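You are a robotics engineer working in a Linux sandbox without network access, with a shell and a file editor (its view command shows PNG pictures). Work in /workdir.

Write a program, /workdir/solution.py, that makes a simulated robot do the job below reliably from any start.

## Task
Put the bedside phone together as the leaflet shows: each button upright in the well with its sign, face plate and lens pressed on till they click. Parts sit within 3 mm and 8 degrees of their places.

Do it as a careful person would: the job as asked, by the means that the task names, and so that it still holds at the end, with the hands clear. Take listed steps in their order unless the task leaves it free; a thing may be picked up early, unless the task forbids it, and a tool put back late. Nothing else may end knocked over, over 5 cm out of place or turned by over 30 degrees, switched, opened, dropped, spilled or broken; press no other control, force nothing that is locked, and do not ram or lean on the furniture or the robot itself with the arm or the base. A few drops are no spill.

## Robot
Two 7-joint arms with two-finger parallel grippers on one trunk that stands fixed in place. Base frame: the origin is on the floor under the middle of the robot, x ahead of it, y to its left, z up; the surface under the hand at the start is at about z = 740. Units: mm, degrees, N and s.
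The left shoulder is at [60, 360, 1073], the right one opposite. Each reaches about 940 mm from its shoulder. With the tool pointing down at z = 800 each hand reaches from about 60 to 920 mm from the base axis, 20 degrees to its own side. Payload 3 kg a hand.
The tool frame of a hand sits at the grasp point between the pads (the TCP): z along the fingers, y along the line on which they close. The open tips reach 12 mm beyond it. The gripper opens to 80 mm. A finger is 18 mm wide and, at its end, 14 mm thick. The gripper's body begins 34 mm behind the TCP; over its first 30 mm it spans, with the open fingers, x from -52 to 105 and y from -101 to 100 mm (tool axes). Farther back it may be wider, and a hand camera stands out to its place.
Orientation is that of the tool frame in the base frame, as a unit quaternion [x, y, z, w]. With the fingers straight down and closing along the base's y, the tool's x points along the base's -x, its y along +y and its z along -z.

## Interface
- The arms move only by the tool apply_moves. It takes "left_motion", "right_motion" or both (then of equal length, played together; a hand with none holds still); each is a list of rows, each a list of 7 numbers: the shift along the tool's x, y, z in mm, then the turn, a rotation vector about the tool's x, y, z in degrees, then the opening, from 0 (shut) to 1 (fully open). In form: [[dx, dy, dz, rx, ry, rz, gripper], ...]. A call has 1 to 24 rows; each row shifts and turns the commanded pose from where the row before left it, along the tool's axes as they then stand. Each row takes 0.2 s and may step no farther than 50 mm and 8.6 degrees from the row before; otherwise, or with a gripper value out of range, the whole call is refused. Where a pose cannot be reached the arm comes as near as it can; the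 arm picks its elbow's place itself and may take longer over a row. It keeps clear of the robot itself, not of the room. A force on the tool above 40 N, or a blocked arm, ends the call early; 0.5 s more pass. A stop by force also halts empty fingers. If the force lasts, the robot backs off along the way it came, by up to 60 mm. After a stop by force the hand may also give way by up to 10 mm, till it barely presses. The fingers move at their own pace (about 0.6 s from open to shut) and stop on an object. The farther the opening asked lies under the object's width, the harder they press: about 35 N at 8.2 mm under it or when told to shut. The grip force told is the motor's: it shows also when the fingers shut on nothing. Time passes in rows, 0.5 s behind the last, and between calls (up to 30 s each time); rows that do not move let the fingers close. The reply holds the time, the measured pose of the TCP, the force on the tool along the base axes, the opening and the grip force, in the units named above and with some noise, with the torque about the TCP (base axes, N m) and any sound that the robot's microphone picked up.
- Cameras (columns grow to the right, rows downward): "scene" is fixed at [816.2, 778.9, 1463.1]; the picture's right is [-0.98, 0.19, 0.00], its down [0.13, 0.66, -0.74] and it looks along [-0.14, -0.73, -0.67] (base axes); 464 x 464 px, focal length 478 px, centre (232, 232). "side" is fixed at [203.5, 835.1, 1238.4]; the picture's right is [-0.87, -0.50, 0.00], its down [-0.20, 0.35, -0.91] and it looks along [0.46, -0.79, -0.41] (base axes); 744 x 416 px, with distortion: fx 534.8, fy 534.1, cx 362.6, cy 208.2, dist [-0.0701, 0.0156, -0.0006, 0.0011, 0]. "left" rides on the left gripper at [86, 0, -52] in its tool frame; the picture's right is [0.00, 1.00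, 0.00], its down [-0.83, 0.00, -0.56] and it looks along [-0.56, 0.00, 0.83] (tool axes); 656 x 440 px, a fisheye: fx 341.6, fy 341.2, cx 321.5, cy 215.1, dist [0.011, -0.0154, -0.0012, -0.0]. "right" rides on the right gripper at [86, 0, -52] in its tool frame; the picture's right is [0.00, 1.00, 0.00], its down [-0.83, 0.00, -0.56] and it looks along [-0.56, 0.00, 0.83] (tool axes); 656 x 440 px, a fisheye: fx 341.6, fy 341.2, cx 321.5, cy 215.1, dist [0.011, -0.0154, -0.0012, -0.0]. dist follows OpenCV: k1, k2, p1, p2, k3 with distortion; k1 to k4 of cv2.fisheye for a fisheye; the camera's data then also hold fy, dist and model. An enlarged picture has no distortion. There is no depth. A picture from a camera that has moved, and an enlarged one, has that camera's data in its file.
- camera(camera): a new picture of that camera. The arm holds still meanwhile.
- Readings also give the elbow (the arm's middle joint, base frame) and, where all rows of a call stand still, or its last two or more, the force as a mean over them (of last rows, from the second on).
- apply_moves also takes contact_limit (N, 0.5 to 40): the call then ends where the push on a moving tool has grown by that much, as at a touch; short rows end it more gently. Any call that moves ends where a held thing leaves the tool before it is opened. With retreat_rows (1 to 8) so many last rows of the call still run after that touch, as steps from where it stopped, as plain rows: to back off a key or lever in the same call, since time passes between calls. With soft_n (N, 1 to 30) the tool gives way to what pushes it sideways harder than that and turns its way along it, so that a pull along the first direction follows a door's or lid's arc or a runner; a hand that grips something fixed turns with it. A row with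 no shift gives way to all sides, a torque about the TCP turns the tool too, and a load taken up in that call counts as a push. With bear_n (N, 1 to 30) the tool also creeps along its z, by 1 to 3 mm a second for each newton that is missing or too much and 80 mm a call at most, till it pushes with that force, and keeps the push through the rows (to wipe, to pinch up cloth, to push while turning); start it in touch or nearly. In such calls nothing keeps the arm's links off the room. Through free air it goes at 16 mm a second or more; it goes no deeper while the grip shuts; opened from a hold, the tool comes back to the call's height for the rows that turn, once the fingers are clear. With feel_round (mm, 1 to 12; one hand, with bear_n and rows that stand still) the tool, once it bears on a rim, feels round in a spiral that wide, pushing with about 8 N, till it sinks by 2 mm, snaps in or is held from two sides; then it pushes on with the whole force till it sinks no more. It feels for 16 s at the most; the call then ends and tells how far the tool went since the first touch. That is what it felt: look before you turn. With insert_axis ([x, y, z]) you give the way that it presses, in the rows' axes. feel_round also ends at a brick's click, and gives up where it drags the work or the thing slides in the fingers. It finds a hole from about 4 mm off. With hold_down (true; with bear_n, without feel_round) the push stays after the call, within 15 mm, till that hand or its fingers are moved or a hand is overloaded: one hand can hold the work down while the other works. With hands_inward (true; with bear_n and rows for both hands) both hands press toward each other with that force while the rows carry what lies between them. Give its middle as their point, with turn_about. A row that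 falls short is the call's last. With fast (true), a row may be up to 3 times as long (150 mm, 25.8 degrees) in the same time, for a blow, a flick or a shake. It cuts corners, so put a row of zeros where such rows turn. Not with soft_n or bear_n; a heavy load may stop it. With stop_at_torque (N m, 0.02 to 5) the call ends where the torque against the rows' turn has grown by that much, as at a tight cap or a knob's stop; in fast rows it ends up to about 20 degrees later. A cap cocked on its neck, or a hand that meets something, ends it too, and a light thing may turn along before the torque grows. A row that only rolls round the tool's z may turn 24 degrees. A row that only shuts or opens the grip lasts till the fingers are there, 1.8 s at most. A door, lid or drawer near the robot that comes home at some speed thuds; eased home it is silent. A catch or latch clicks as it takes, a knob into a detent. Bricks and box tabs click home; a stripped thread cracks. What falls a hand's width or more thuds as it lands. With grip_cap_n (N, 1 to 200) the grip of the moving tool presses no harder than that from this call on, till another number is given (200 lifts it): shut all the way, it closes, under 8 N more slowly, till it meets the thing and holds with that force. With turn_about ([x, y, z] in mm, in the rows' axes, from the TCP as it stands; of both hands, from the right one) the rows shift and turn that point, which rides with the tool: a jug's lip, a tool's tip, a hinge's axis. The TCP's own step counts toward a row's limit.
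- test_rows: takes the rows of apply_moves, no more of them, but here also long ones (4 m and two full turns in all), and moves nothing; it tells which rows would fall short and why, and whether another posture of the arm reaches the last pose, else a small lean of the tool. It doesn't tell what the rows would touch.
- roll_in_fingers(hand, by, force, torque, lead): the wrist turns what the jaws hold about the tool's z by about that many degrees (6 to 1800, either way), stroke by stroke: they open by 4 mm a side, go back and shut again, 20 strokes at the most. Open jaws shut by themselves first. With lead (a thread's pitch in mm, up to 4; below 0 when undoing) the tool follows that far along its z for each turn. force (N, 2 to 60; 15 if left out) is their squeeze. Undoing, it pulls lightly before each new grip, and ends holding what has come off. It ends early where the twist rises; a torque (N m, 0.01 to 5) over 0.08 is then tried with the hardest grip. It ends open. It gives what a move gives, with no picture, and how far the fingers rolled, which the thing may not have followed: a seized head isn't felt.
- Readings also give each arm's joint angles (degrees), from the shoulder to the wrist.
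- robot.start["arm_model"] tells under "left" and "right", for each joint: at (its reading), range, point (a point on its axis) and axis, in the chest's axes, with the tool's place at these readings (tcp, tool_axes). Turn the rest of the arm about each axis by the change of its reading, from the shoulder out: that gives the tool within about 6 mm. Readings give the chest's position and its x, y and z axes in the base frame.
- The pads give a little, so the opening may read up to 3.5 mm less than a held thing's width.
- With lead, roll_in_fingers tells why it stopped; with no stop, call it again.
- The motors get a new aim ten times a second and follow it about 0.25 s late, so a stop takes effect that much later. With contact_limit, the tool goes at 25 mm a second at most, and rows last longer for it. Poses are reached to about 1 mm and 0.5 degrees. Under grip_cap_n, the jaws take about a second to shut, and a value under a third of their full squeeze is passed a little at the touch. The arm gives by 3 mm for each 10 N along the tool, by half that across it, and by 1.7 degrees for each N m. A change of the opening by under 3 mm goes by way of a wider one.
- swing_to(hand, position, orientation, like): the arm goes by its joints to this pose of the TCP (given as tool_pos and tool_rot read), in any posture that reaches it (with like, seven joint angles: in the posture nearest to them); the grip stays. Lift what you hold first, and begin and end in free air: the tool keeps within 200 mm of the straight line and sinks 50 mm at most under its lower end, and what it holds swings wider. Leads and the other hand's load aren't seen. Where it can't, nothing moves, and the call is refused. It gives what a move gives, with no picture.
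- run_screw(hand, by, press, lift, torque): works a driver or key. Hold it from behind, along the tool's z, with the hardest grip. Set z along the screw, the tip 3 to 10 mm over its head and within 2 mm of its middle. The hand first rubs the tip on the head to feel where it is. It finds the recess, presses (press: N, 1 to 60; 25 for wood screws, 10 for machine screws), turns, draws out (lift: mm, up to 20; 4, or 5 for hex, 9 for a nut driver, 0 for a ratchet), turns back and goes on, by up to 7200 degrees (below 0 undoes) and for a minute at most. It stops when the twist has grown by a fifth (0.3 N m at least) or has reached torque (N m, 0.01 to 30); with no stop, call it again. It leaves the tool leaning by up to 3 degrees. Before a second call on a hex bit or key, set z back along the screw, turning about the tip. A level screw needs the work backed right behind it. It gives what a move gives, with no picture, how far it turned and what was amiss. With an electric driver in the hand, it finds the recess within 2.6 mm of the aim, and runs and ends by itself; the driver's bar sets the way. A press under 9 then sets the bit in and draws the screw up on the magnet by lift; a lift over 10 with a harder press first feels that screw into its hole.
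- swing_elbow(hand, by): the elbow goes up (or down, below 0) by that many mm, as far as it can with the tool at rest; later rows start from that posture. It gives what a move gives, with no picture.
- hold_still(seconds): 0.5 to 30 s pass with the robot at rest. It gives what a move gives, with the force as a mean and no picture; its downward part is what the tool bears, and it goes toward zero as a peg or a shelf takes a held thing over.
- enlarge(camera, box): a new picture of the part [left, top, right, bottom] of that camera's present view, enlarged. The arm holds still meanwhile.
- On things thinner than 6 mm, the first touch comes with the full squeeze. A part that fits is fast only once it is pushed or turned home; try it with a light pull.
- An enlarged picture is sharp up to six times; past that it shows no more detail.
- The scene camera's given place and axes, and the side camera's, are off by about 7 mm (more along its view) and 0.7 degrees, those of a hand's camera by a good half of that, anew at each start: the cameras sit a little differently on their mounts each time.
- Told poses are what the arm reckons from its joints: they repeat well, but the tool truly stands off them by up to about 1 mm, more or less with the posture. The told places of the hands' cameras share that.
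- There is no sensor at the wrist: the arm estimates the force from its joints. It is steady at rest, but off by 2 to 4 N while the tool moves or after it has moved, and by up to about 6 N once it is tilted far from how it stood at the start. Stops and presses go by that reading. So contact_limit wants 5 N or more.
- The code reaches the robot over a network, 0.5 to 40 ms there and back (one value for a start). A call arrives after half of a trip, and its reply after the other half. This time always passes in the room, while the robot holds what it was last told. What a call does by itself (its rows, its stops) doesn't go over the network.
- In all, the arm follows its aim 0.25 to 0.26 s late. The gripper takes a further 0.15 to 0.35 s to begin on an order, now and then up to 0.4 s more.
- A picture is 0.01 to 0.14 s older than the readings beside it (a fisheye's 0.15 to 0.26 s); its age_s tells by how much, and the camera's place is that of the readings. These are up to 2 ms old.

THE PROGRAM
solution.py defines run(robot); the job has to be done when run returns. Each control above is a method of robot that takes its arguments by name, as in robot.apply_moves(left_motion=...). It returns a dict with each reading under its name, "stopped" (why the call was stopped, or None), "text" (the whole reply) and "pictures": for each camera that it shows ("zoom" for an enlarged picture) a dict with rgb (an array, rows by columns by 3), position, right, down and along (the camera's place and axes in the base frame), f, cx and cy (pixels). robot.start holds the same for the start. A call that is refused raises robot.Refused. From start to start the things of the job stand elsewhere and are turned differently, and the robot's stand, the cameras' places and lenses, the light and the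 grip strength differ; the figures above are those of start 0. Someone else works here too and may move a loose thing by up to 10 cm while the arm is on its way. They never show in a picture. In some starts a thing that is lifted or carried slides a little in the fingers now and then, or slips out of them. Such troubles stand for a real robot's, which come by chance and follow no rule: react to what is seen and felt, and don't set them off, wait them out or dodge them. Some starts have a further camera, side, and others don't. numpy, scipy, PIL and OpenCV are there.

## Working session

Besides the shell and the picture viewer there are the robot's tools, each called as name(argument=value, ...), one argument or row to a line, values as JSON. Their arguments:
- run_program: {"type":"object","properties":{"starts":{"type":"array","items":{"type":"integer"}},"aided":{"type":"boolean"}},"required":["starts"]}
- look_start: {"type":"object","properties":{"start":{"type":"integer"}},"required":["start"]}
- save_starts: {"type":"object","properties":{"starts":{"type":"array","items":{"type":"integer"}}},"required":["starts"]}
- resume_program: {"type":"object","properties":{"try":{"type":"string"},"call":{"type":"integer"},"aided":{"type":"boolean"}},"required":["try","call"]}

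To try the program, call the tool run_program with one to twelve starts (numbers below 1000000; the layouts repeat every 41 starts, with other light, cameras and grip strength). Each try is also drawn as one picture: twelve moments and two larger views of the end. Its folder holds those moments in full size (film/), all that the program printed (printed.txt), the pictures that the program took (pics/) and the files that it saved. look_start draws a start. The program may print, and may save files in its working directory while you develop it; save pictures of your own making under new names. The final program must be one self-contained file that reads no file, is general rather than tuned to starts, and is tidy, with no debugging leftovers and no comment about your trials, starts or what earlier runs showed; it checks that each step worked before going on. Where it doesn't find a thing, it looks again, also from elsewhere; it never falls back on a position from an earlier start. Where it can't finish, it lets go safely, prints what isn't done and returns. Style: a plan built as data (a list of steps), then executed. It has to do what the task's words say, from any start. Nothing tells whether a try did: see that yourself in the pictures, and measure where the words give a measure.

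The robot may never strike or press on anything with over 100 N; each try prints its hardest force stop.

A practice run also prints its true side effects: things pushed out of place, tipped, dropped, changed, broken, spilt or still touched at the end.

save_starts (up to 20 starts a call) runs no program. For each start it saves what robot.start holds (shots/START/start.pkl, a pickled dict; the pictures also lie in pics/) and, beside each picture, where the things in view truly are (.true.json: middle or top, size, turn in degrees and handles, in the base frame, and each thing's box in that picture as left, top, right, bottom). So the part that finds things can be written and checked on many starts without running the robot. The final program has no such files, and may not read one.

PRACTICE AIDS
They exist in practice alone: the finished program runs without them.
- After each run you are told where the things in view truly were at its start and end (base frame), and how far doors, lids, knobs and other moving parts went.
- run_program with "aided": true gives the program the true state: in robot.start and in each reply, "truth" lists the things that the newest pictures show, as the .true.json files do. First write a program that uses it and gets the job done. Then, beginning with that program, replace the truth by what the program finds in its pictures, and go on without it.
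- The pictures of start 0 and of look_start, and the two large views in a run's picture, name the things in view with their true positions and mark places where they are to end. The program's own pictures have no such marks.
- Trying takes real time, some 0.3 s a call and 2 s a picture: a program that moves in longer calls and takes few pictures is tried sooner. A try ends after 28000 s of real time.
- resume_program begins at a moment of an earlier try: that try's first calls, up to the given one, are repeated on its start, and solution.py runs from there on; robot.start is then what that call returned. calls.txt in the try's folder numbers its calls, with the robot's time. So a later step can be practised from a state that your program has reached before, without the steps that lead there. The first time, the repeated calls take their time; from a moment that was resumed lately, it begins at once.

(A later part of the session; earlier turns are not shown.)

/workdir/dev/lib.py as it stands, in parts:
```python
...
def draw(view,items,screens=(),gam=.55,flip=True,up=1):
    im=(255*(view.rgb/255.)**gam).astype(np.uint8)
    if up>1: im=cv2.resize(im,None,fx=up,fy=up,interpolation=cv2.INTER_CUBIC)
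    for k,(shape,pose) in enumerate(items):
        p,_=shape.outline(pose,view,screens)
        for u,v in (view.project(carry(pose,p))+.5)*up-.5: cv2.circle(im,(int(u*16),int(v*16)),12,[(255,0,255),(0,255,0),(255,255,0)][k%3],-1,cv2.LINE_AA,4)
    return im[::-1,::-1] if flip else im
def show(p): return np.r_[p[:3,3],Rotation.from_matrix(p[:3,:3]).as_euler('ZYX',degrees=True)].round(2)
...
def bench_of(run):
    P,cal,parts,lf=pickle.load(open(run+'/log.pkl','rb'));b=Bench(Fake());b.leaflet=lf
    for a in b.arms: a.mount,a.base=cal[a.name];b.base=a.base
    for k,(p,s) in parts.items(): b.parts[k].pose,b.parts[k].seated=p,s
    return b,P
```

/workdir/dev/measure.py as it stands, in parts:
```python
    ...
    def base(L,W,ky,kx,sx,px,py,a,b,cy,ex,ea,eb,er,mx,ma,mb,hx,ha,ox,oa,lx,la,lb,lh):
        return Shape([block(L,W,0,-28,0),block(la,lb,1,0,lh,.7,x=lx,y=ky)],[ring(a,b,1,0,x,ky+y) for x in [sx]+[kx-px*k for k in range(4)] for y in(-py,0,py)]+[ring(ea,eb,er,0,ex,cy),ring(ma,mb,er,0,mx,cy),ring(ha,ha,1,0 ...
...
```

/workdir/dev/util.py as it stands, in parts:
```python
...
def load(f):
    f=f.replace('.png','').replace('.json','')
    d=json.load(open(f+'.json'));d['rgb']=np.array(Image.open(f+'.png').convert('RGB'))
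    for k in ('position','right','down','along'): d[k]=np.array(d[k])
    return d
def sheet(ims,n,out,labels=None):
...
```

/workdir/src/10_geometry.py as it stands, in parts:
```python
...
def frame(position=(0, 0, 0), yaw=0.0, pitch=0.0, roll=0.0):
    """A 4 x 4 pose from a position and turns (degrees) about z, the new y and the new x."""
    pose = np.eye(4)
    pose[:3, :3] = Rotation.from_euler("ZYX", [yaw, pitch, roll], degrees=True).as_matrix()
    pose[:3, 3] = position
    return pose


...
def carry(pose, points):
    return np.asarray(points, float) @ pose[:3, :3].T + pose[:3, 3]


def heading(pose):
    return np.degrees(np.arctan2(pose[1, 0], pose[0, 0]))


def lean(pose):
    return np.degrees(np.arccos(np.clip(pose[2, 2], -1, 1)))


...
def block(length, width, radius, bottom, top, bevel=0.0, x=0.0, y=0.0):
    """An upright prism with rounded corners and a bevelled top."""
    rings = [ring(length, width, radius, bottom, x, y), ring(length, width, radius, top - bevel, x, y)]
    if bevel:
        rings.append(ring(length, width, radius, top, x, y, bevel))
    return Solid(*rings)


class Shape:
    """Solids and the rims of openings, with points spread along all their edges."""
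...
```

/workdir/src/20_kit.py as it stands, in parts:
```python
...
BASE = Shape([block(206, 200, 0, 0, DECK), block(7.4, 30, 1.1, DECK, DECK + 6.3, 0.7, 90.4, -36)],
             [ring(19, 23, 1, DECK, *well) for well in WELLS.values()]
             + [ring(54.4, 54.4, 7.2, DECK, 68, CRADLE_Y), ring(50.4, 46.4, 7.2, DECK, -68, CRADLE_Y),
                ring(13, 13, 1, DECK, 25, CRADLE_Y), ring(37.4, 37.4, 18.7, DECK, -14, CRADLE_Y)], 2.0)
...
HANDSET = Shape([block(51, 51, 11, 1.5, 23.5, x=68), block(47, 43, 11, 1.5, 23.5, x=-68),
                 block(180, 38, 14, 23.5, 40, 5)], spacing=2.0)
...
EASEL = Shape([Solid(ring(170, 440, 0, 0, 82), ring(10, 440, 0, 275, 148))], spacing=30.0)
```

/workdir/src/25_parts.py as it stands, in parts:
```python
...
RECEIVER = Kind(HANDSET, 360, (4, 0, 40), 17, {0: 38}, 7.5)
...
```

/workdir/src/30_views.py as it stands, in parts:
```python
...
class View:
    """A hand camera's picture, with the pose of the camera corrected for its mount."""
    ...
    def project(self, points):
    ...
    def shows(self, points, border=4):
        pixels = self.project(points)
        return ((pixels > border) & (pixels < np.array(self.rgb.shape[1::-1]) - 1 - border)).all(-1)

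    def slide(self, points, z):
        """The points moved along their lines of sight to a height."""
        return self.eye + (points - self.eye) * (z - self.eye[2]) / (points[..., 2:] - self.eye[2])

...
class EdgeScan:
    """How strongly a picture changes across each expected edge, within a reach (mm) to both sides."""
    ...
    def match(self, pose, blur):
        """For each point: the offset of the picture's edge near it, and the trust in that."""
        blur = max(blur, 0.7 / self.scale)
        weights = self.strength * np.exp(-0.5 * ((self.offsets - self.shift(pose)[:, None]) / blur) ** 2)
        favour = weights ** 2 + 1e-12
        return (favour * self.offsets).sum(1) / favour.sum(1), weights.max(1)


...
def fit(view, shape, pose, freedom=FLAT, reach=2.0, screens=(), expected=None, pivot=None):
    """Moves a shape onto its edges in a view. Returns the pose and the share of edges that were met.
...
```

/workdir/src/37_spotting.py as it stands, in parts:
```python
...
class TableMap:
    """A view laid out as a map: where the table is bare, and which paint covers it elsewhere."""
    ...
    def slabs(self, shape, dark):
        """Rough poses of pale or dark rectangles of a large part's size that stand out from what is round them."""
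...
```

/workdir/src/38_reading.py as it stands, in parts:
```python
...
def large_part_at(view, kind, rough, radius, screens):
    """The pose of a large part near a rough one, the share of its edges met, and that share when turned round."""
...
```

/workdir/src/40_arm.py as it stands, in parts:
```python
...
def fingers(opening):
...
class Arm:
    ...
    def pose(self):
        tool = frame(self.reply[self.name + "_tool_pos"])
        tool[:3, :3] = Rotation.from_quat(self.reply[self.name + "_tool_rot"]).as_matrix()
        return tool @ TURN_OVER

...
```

View /workdir/pics/a.png

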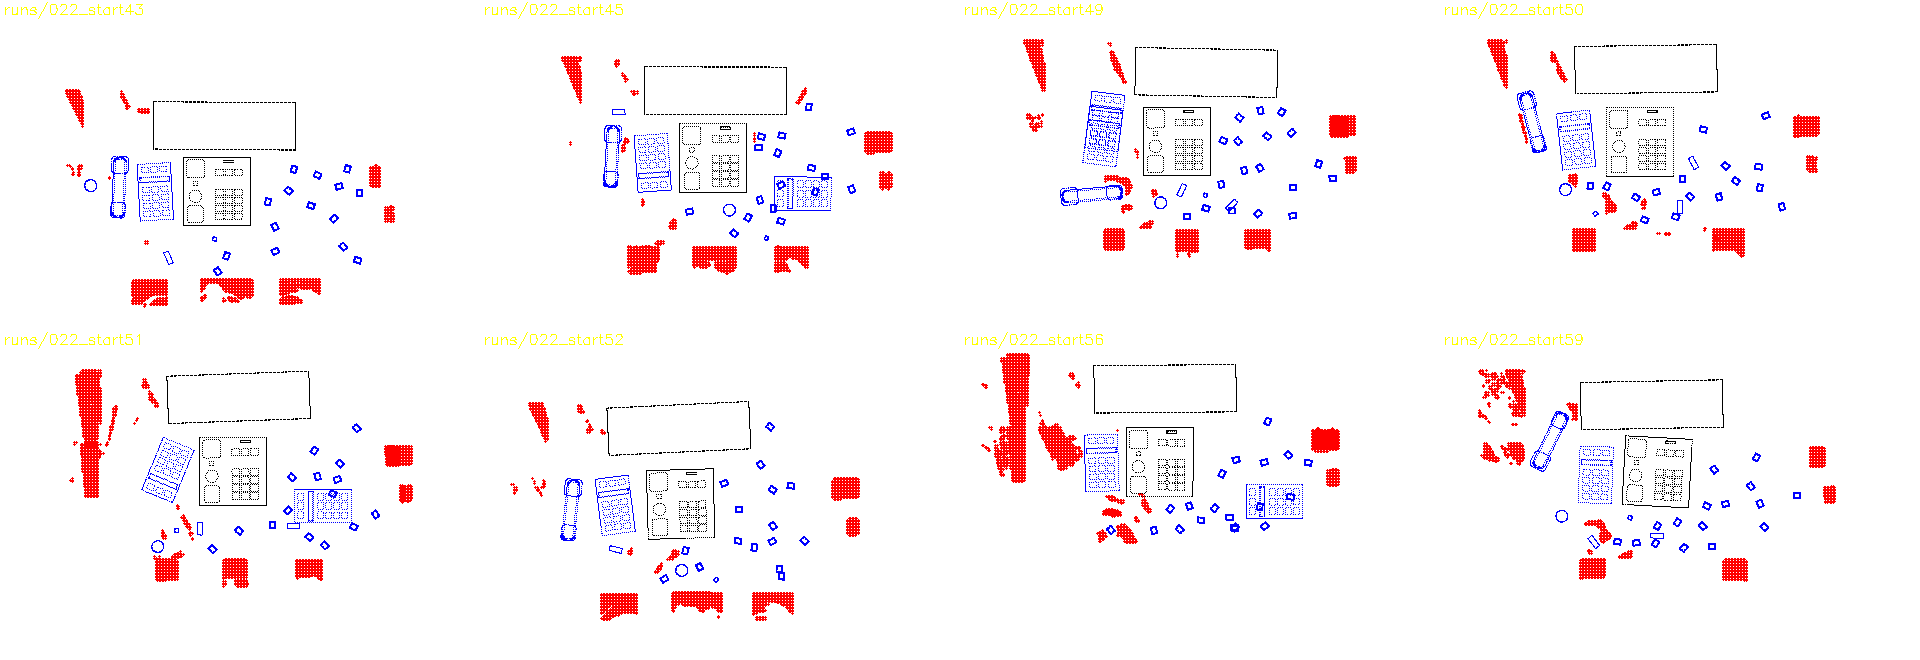

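```bash
cd /workdir && cat dev/util.py | head -30; cat > dev/scans.py <<'E'
from lib import *
def scan_views(run,upto=None):
    "wide zooms that follow a move, after the leaflet look and before the first pick"
    b,P=bench_of(run);J=pickle.load(open(run+'/calls.pkl','rb'))
    first=int(open(run+'/log.txt').read().split('@')[1].split()[0]);out=[]
    for k in range(1,first):
        n,kind,r=J[k]
        if kind=='enlarge' and J[k-1][1]=='apply_moves':
            pic=load(f'{run}/pics/{n:03d}_zoom.png');prev=J[k-1][2]
            arm=min(b.arms,key=lambda a:norm(np.array(prev.get(a.name+'_tool_pos',[9e3]*3))-pic['position']));arm.reply=prev
            out.append((n,arm,arm.pose,View(pic,arm.mount)))
    pads=[i for i,(n,a,h,v) in enumerate(out) if abs(h[2,3]-890)<6 and lean(h)<1.5]
    return b,P,out[pads[1]+2:]
if __name__=='__main__':
    ims=[];lab=[]
    for run in sys.argv[1:]:
        b,P,V=scan_views(run)
        for n,a,h,v in V:
            if v.eye[1]>250: ims.append(cv2.resize(draw(v,[],gam=.8),(400,400),interpolation=cv2.INTER_AREA));lab.append(f'{run[-2:]} {n}')
    sheet(ims[:15],5,'pics/a.png',lab)
E
python dev/scans.py runs/022_start56 runs/022_start51 runs/022_start59
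```

```text
import numpy as np, cv2, json, pickle
from PIL import Image
def project(pic,P):
    P=np.asarray(P,float)-np.asarray(pic['position'])
    x=P@np.asarray(pic['right']);y=P@np.asarray(pic['down']);z=P@np.asarray(pic['along'])
    fy=pic.get('fy',pic['f'])
    if pic.get('model')=='fisheye':
        r=np.hypot(x,y)+1e-9;t=np.arctan2(r,z);k=pic['dist'];t2=t*t
        s=t*(1+t2*(k[0]+t2*(k[1]+t2*(k[2]+t2*k[3]))))/r
        s=np.where(t<1.3,s,1e3)
        a,b=x*s,y*s
    else:
        z=np.maximum(z,1e-3);a,b=x/z,y/z
        if 'dist' in pic:
            k=pic['dist'];r2=a*a+b*b;s=1+r2*(k[0]+r2*(k[1]+r2*k[4]))
            a,b=a*s+2*k[2]*a*b+k[3]*(r2+2*a*a),b*s+k[2]*(r2+2*b*b)+2*k[3]*a*b
    return np.stack([pic['f']*a+pic['cx'],fy*b+pic['cy']],-1)
def ortho(pic,x0,x1,y0,y1,z,res):
    xs=np.arange(x1,x0,-res);ys=np.arange(y1,y0,-res)
    X,Y=np.meshgrid(xs,ys,indexing='ij')
    uv=project(pic,np.stack([X,Y,np.full_like(X,z,dtype=float)],-1)).astype(np.float32)
    return cv2.remap(pic['rgb'],uv[...,0],uv[...,1],cv2.INTER_CUBIC)
def load(f):
    f=f.replace('.png','').replace('.json','')
    d=json.load(open(f+'.json'));d['rgb']=np.array(Image.open(f+'.png').convert('RGB'))
    for k in ('position','right','down','along'): d[k]=np.array(d[k])
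    return d
def sheet(ims,n,out,labels=None):
    h=max(i.shape[0] for i in ims);w=max(i.shape[1] for i in ims)
    W=np.zeros((h*((len(ims)+n-1)//n),w*n,3),np.uint8)Traceback (most recent call last):
  File "/workdir/dev/scans.py", line 17, in <module>
    b,P,V=scan_views(run)
          ~~~~~~~~~~^^^^^
  File "/workdir/dev/scans.py", line 9, in scan_views
    pic=load(f'{run}/pics/{n:03d}_zoom.png');prev=J[k-1][2]
  File "/workdir/dev/util.py", line 25, in load
    d=json.load(open(f+'.json'));d['rgb']=np.array(Image.open(f+'.png').convert('RGB'))
                ~~~~^^^^^^^^^^^
FileNotFoundError: [Errno 2] No such file or directory: 'runs/022_start56/pics/006_zoom.json'
```

View /workdir/pics/a.png

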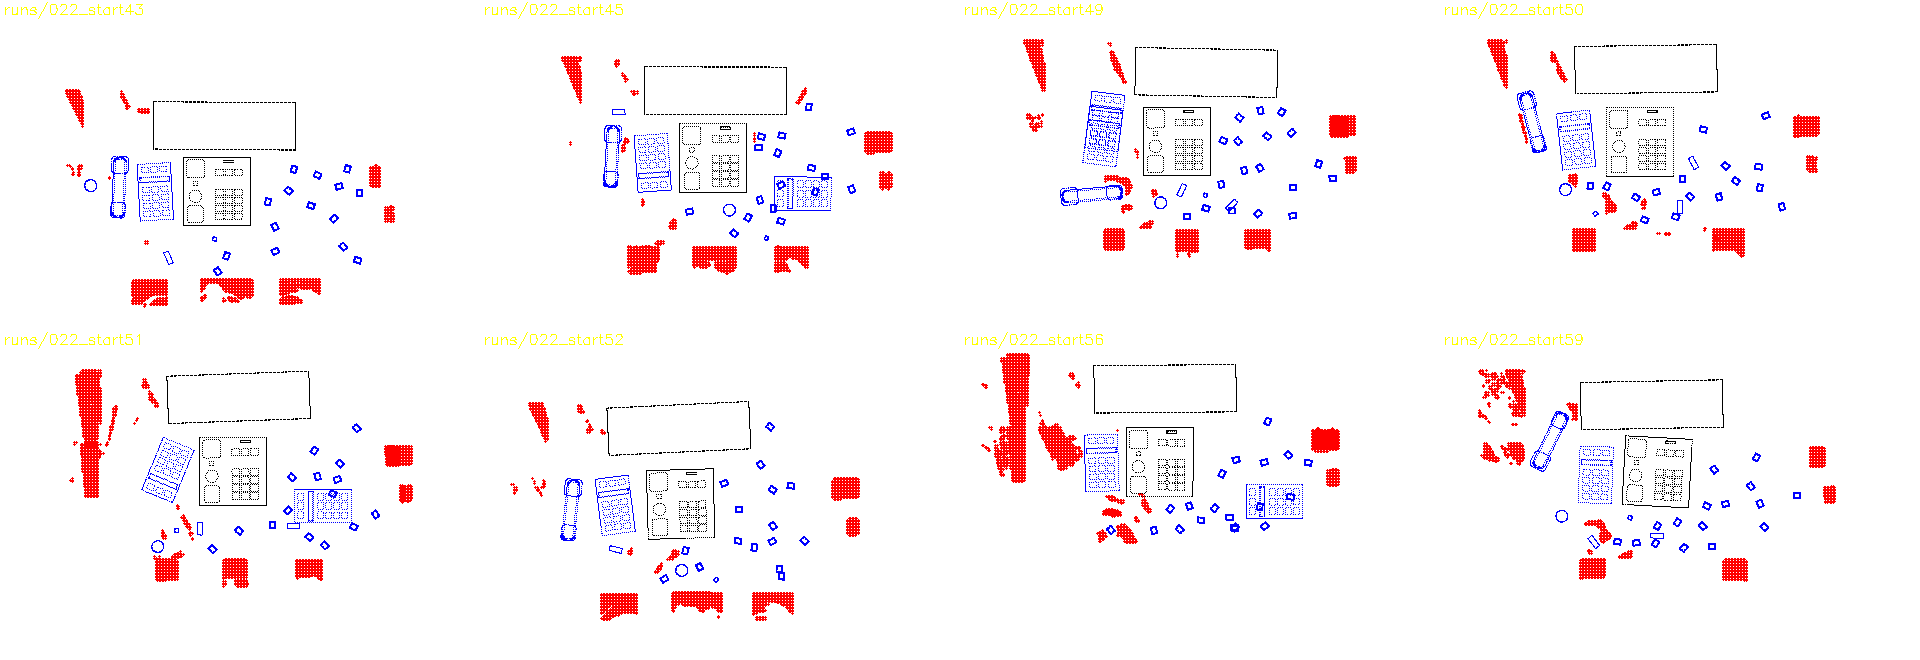

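```bash
cd /workdir && python - <<'E'
s=open('dev/scans.py').read()
s=s.replace("    for k in range(1,first):","    F=dict(zip([n for n,kind,_ in J if kind=='enlarge'],sorted(glob.glob(run+'/pics/*_zoom.png'))))\n    for k in range(1,first):").replace("load(f'{run}/pics/{n:03d}_zoom.png')","load(F[n])").replace("return b,P,out","b.F=F\n    return b,P,out")
open('dev/scans.py','w').write(s)
E
rm pics/a.png; python dev/scans.py runs/022_start56 runs/022_start51 runs/022_start59
```

```text
(no output)
```

View /workdir/pics/a.png

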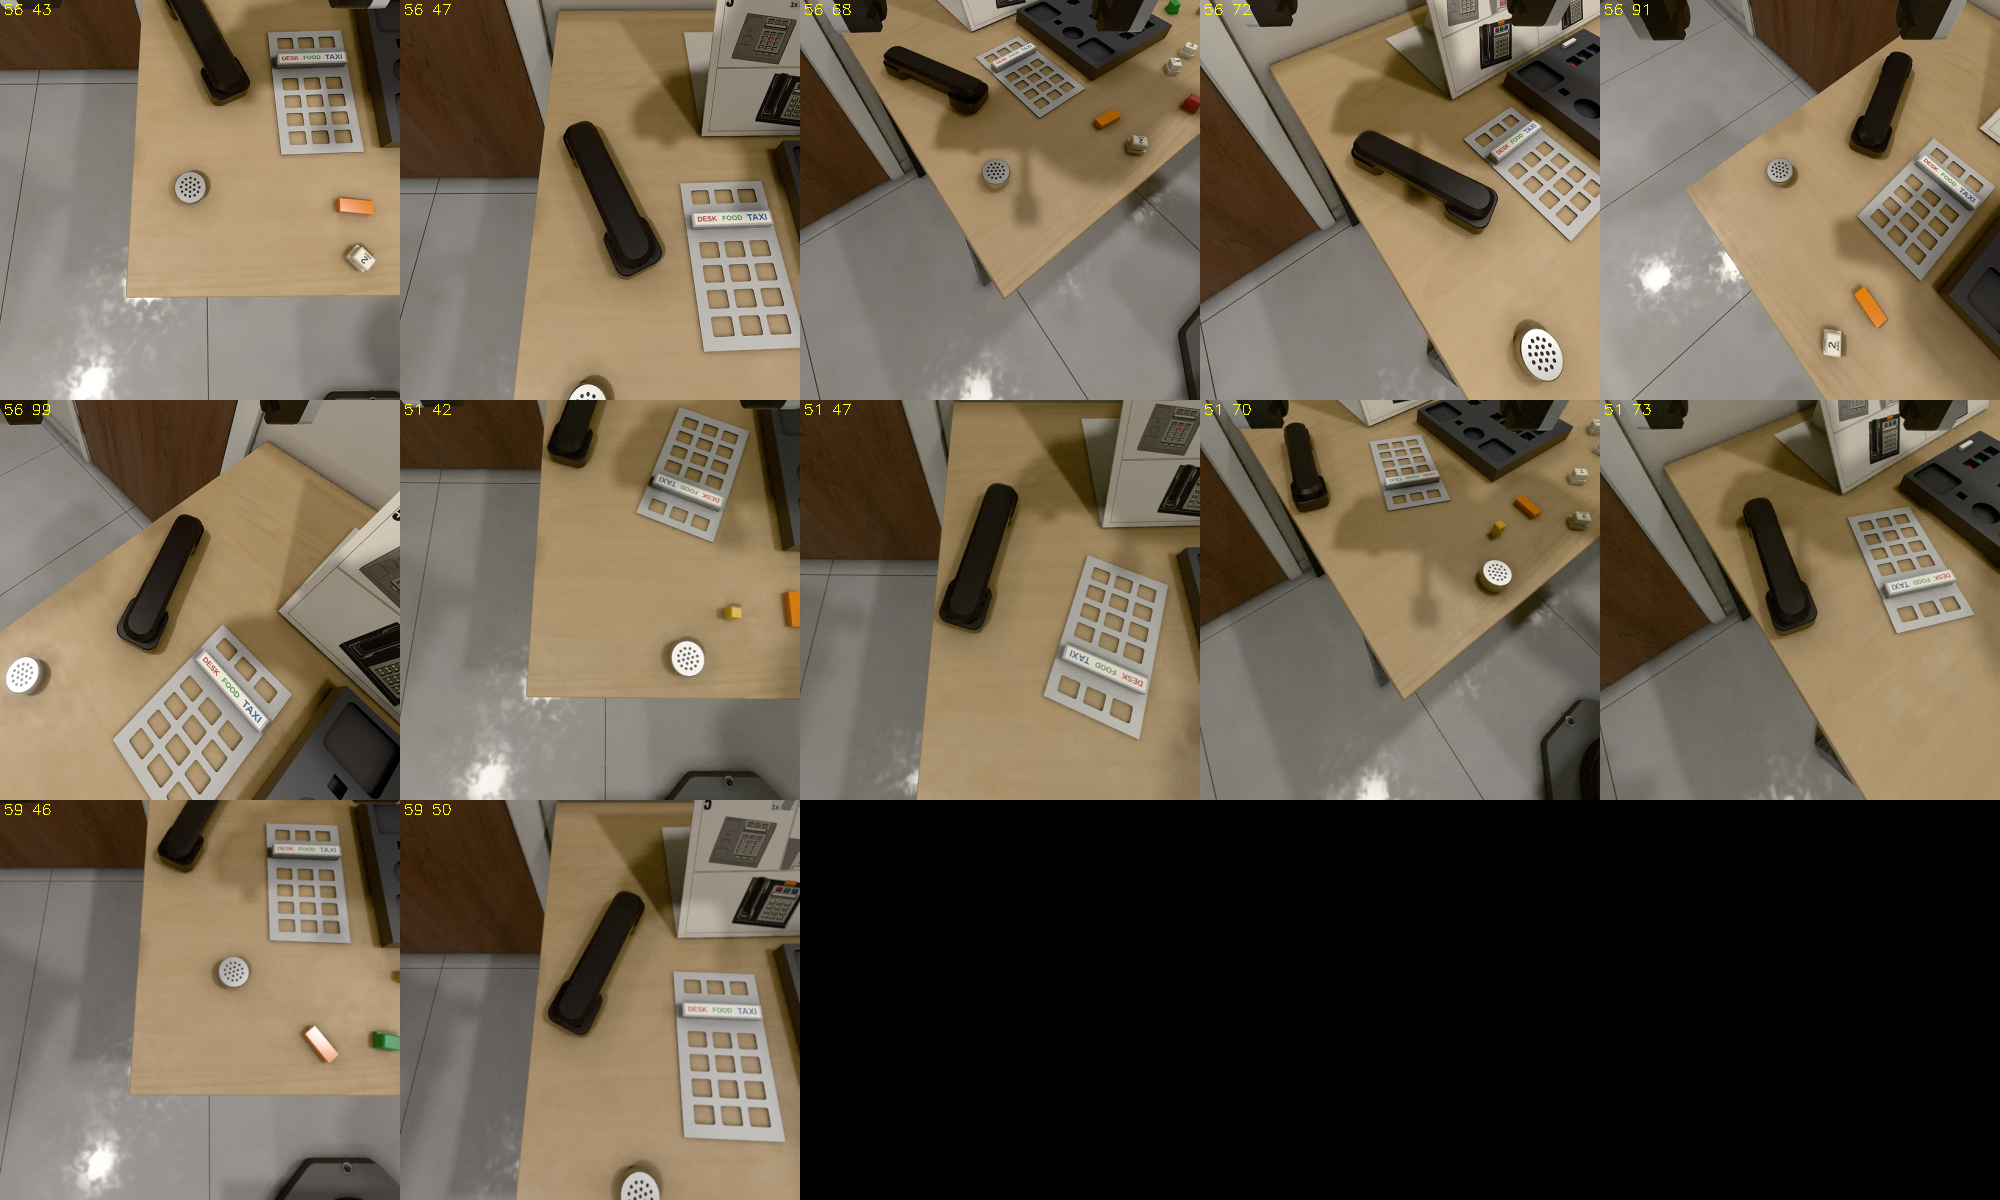

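```bash
cd /workdir && cat > dev/h1.py <<'E'
from scans import *
D=[]
for run in sorted(glob.glob('runs/022_*')+glob.glob('runs/020_*')):
    b,P,V=scan_views(run);out=[]
    for n,a,h,v in V:
        if v.eye[1]<200: continue
        table=a.base[2,3];scr=[(BASE,a.base,3),(fingers(80),h,3),(EASEL,b.leaflet,0)]
        mid=v.slide(v.eye+v.pose[:3,2],table);ch=TableMap(v,mid,250,scr)
        for r in ch.slabs(HANDSET,True):
            r=frame((*v.slide(r[:3,3],table+HANDSET.middle[2])[:2],table),heading(r))
            p,s,rv=large_part_at(v,RECEIVER,r,24,scr)
            if s<.25: continue
            t=f'{n}:{s:.2f}/{rv:.2f} {heading(p):.0f}'
            for m in (n+1,n+2):
                if m in b.F and s>.33:
                    c=View(load(b.F[m]),a.mount)
                    if norm(c.project(carry(p,HANDSET.middle))-c.centre)<150:
                        p2,s2,r2=large_part_at(c,RECEIVER,p,24,scr);t+=f' > {s2:.2f}/{r2:.2f} {heading(p2):.0f} {c.shows(carry(p2,HANDSET.corners)).all()}';D.append((run,b.F[m],a.mount,p2,h));break
            out.append(t)
    print(run[5:],' | '.join(out))
pickle.dump(D,open('dev/handsets.pkl','wb'))
E
python dev/h1.py
```

```text
020_start11 45:0.59/0.41 -6 > 0.50/0.41 -6 True | 48:0.69/0.54 -6
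020_start12 42:0.26/0.22 -91 | 48:0.60/0.43 -175
020_start15 43:0.39/0.34 -155 | 47:0.52/0.33 -155
020_start3 45:0.60/0.40 11
020_start4 42:0.60/0.41 -3 | 45:0.70/0.52 -3
020_start5 41:0.57/0.43 157 > 0.52/0.46 157 True | 45:0.77/0.62 157 | 65:0.58/0.37 157 > 0.58/0.49 157 True | 65:0.31/0.24 6
020_start7 41:0.65/0.45 -1 > 0.61/0.49 -1 True | 41:0.25/0.15 90 | 44:0.37/0.36 -1 | 44:0.38/0.37 179
020_start8 43:0.75/0.56 95 | 46:0.26/0.23 -90
022_start43 42:0.53/0.22 -2 | 47:0.63/0.47 -2 | 47:0.28/0.12 -90
022_start45 44:0.28/0.21 -5 | 46:0.64/0.48 -3
022_start49 45:0.74/0.54 95 | 51:0.29/0.25 -90
022_start50 49:0.59/0.43 15
022_start51 47:0.48/0.23 164 > 0.46/0.42 164 True | 70:0.47/0.22 164 | 70:0.25/0.16 6 | 73:0.55/0.34 164
022_start52 45:0.54/0.34 -6 > 0.48/0.37 -6 True | 48:0.67/0.51 -6 | 48:0.26/0.24 -90
022_start56 47:0.53/0.39 -155 | 68:0.48/0.43 -155 | 72:0.61/0.51 -155 | 91:0.32/0.26 45 | 91:0.55/0.31 -155 | 99:0.53/0.42 -155 | 99:0.29/0.27 57
022_start59 46:0.48/0.30 154 | 50:0.41/0.22 154
```

```bash
cd /workdir && cat > dev/h2.py <<'E'
from scans import *
ims=[];D=[]
for run in ('runs/022_start56','runs/022_start51','runs/020_start5','runs/022_start49'):
    b,P,V=scan_views(run);a=b.arms[0]
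    p0=b.parts['handset'].pose if run[-2:]=='51' else frame((868.3,437.2,a.base[2,3]),-155.4) if run[-2:]=='56' else [t[4] for t in P if t[:2]==('pick','handset')][0]
    for n,arm,h,v in V:
        for m in (n+1,n+2):
            if m in b.F and arm is a:
                c=View(load(b.F[m]),a.mount)
                if c.shows(carry(p0,HANDSET.corners)).all():
                    p,s,r=large_part_at(c,RECEIVER,p0,12,[]);p2,s2=fit(c,HANDSET,p,(9,9,9,1,1,3));print(run,m,round(s,2),round(r,2),round(s2,2),show(p2));D.append((b.F[m],a.mount,p2))
                    if len(ims)<6: ims.append(cv2.resize(draw(c,[(HANDSET,p2)],gam=.45),(640,640),interpolation=cv2.INTER_AREA))
pickle.dump(D,open('dev/handsets.pkl','wb'));sheet(ims,3,'pics/a.png')
E
python dev/h2.py
```

```text
runs/022_start56 48 0.52 0.45 0.54 [ 869.39  436.08  739.03 -155.28   -0.53    0.01]
runs/022_start56 69 0.49 0.43 0.53 [ 870.67  436.62  737.43 -155.1    -0.17   -0.3 ]
runs/022_start56 73 0.65 0.61 0.65 [ 870.24  436.66  739.   -155.24   -0.24   -0.02]
runs/022_start56 100 0.51 0.48 0.53 [ 869.84  435.53  739.46 -155.13   -0.5     0.13]
runs/022_start51 48 0.46 0.41 0.47 [876.13 361.19 738.42 164.18  -0.29  -0.05]
runs/022_start51 74 0.47 0.39 0.48 [876.55 361.41 737.77 164.13  -0.35   0.14]
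runs/020_start5 42 0.52 0.46 0.54 [706.1  346.43 737.6  157.24  -0.29   0.02]
runs/020_start5 66 0.58 0.47 0.61 [706.63 346.31 738.16 157.2   -0.35   0.04]
runs/022_start49 47 0.64 0.5 0.66 [616.8  325.09 739.62  94.99  -0.4   -0.25]
```

View /workdir/pics/a.png

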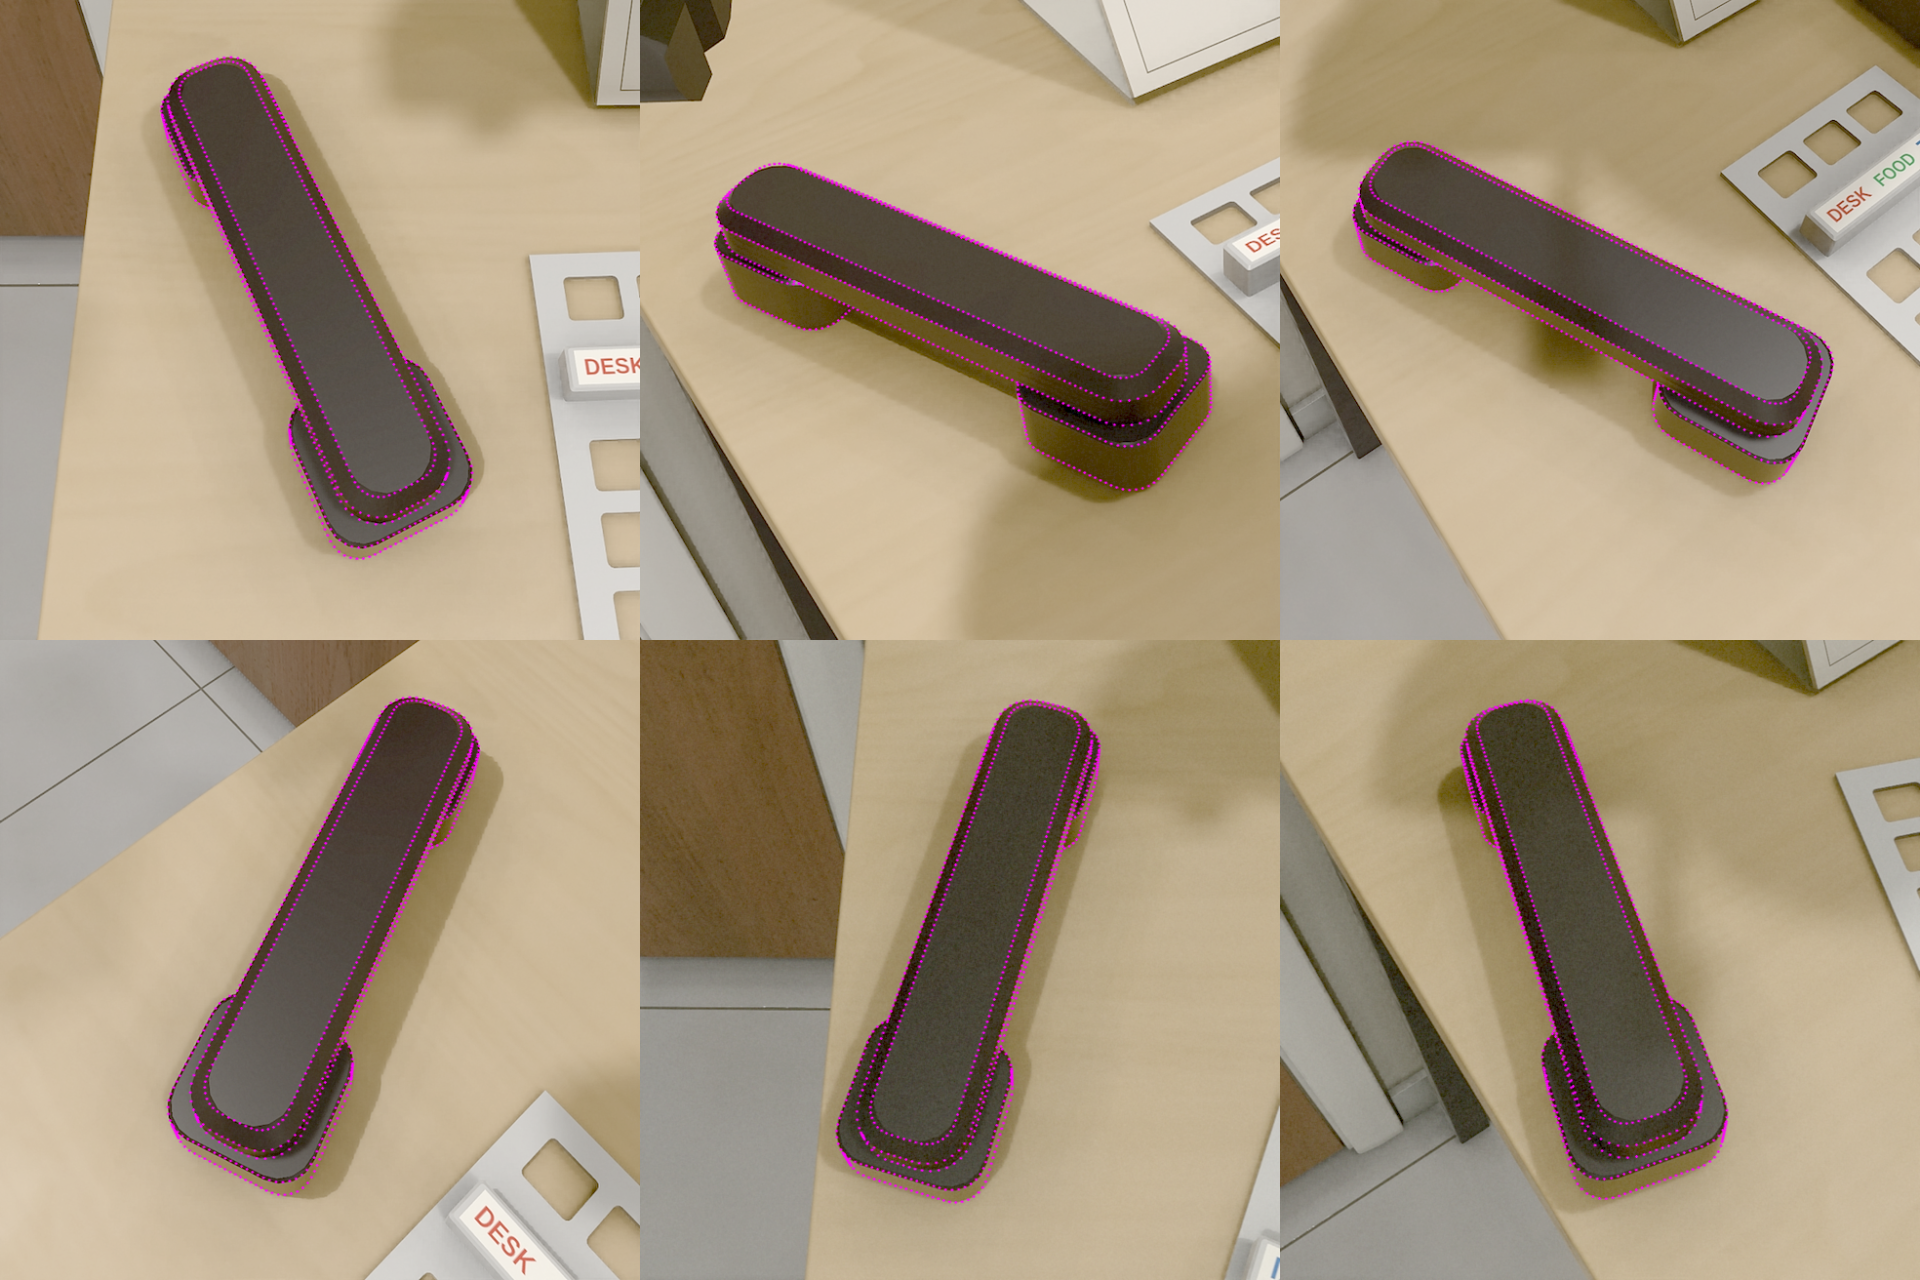

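```bash
cd /workdir && cat > dev/h3.py <<'E'
from lib import *
D=[(View(load(f),m),p,[]) for f,m,p in pickle.load(open('dev/handsets.pkl','rb'))]
for run in ('runs/022_start49','runs/022_start50','runs/022_start59','runs/020_start5'):
    b,P=bench_of(run)
    D+=[(View(t[2],t[3]),t[4],[(fingers(round(t[6])),t[5],1)]) for t in P if t[1]=='handset' and t[0]=='pick']
def mk(q): return Shape([block(q[0],q[1],q[2],q[3],q[4],q[14],x=68),block(q[5],q[6],q[2],q[3],q[4],q[14],x=-68),block(q[7],38,q[8],q[9],40,q[10],x=q[11])],spacing=2.0)
q=np.array([51,51,11,1.5,24,47,43,180,14,23.5,5,0,0,0,1.2])
def score(q,refit=False):
    S=mk(q);t=[]
    for i,(v,p,sc) in enumerate(D):
        if refit: p,_=fit(v,S,p,(9,9,9,1,1,3),1.5,sc);D[i]=(v,p,sc)
        t.append(EdgeScan(v,S,p,1.5,sc).match(p,.35)[1].mean())
    return np.mean(t)
q0=q.copy();q0[14]=0;q0[4]=23.5;print('old',score(q0,True))
for st in (1,1,.5,.5,.3,.3):
    best=score(q,True)
    for k in (0,1,2,3,4,5,6,7,8,9,10,11,14):
        for d in (st,-st):
            r=q.copy();r[k]+=d
            if r[14]>.2 and (s:=score(r))>best: best,q=s,r;break
    print(round(best,3),q)
E
python dev/h3.py
```

```text
old 0.6812680752008944
0.644 [ 51.   52.   12.    1.5  24.   48.   44.  180.   15.   24.5   5.    0.    0.    0.    1.2]
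0.656 [ 51.   52.   12.    2.5  24.   48.   44.  180.   15.   23.5   5.    0.    0.    0.    1.2]
0.667 [ 51.   52.   12.    2.5  24.   47.5  44.  179.5  14.5  24.    5.    0.    0.    0.    0.7]
0.675 [ 51.   52.   12.    2.5  24.   47.5  44.  179.5  14.5  24.    5.    0.    0.    0.    0.7]
0.696 [ 51.3  52.   12.3   2.8  24.3  47.5  44.  179.5  14.5  24.3   5.    0.    0.    0.    0.4]
0.712 [ 51.6  52.   12.3   3.1  24.   47.5  44.  179.5  14.5  24.3   5.    0.    0.    0.    0.4]
```

```bash
cd /workdir && sed -i '/^q0=/,$d' dev/h3.py && cat >> dev/h3.py <<'E'
for r in ([52,52,12,3,24,48,44,180,15,24,5,0,0,0,0],[52,52,12,3,23.5,48,44,180,15,24,5,0,0,0,0],[52,52,12,3,24,48,44,180,14,24,5,0,0,0,1],[51.6,51.6,12,3,23.7,47.6,43.6,180,14.5,24,5,0,0,0,0]): print(round(score(r,True),3))
E
python dev/h3.py
```

```text
0.708
0.725
0.671
0.73
```

```bash
cd /workdir && grep -n "HANDSET" src/*.py && grep -n "BASE\b" src/5*.py src/6*.py | cut -c1-170; ls runs | tail -2
```

```text
src/20_kit.py:21:HANDSET = Shape([block(51, 51, 11, 1.5, 23.5, x=68), block(47, 43, 11, 1.5, 23.5, x=-68),
src/25_parts.py:19:RECEIVER = Kind(HANDSET, 360, (4, 0, 40), 17, {0: 38}, 7.5)
src/50_bench.py:30:        return [(BASE, base)] + [(part.shape, self.place_of(part, base)) for part in parts] + self.unnamed
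src/50_bench.py:36:        return hand + [(shape, pose, 1.0) for shape, pose in bodies[1:]] + [(BASE, arm.base, -0.3)]
src/50_bench.py:96:                    self.leaflet = self.base @ frame((BASE.size[0] / 2, 0, 0))
src/50_bench.py:110:                    sightings = [(view, fit(view, BASE, base, LOOSE, 1.5)[0]) for view, _ in sightings]
src/50_bench.py:126:                               screens=[(BASE, arm.base, 1), (fingers(80), arm.pose, 5)])
src/50_bench.py:147:                    found = search(view, BASE, [rough @ frame(yaw=yaw) for yaw in range(-6, 7)], 30, 2, keep=2)
src/50_bench.py:175:        screens = [(BASE, arm.base, 3), (fingers(80), arm.pose, 3), (EASEL, self.leaflet, 0)]
src/60_hands.py:74:        starts = search(view, BASE, [base @ frame(yaw=turn) for turn in (-1, 0, 1)], 5, 0.7, 2, screens)
src/60_hands.py:75:        base, share = max((fit(view, BASE, start, NEARLY_STILL, 1.5, screens) for start, _ in [(base, 0), *starts]),
src/60_hands.py:224:FRONT_WALL = Kind(BASE, 360, (-93.25, -8, DECK), 6, {90: 19.5}, 0)
src/60_hands.py:238:    make_room(bench, BASE, bench.base, shifted(bench.base, x=-pull))
022_start56
022_start59
```

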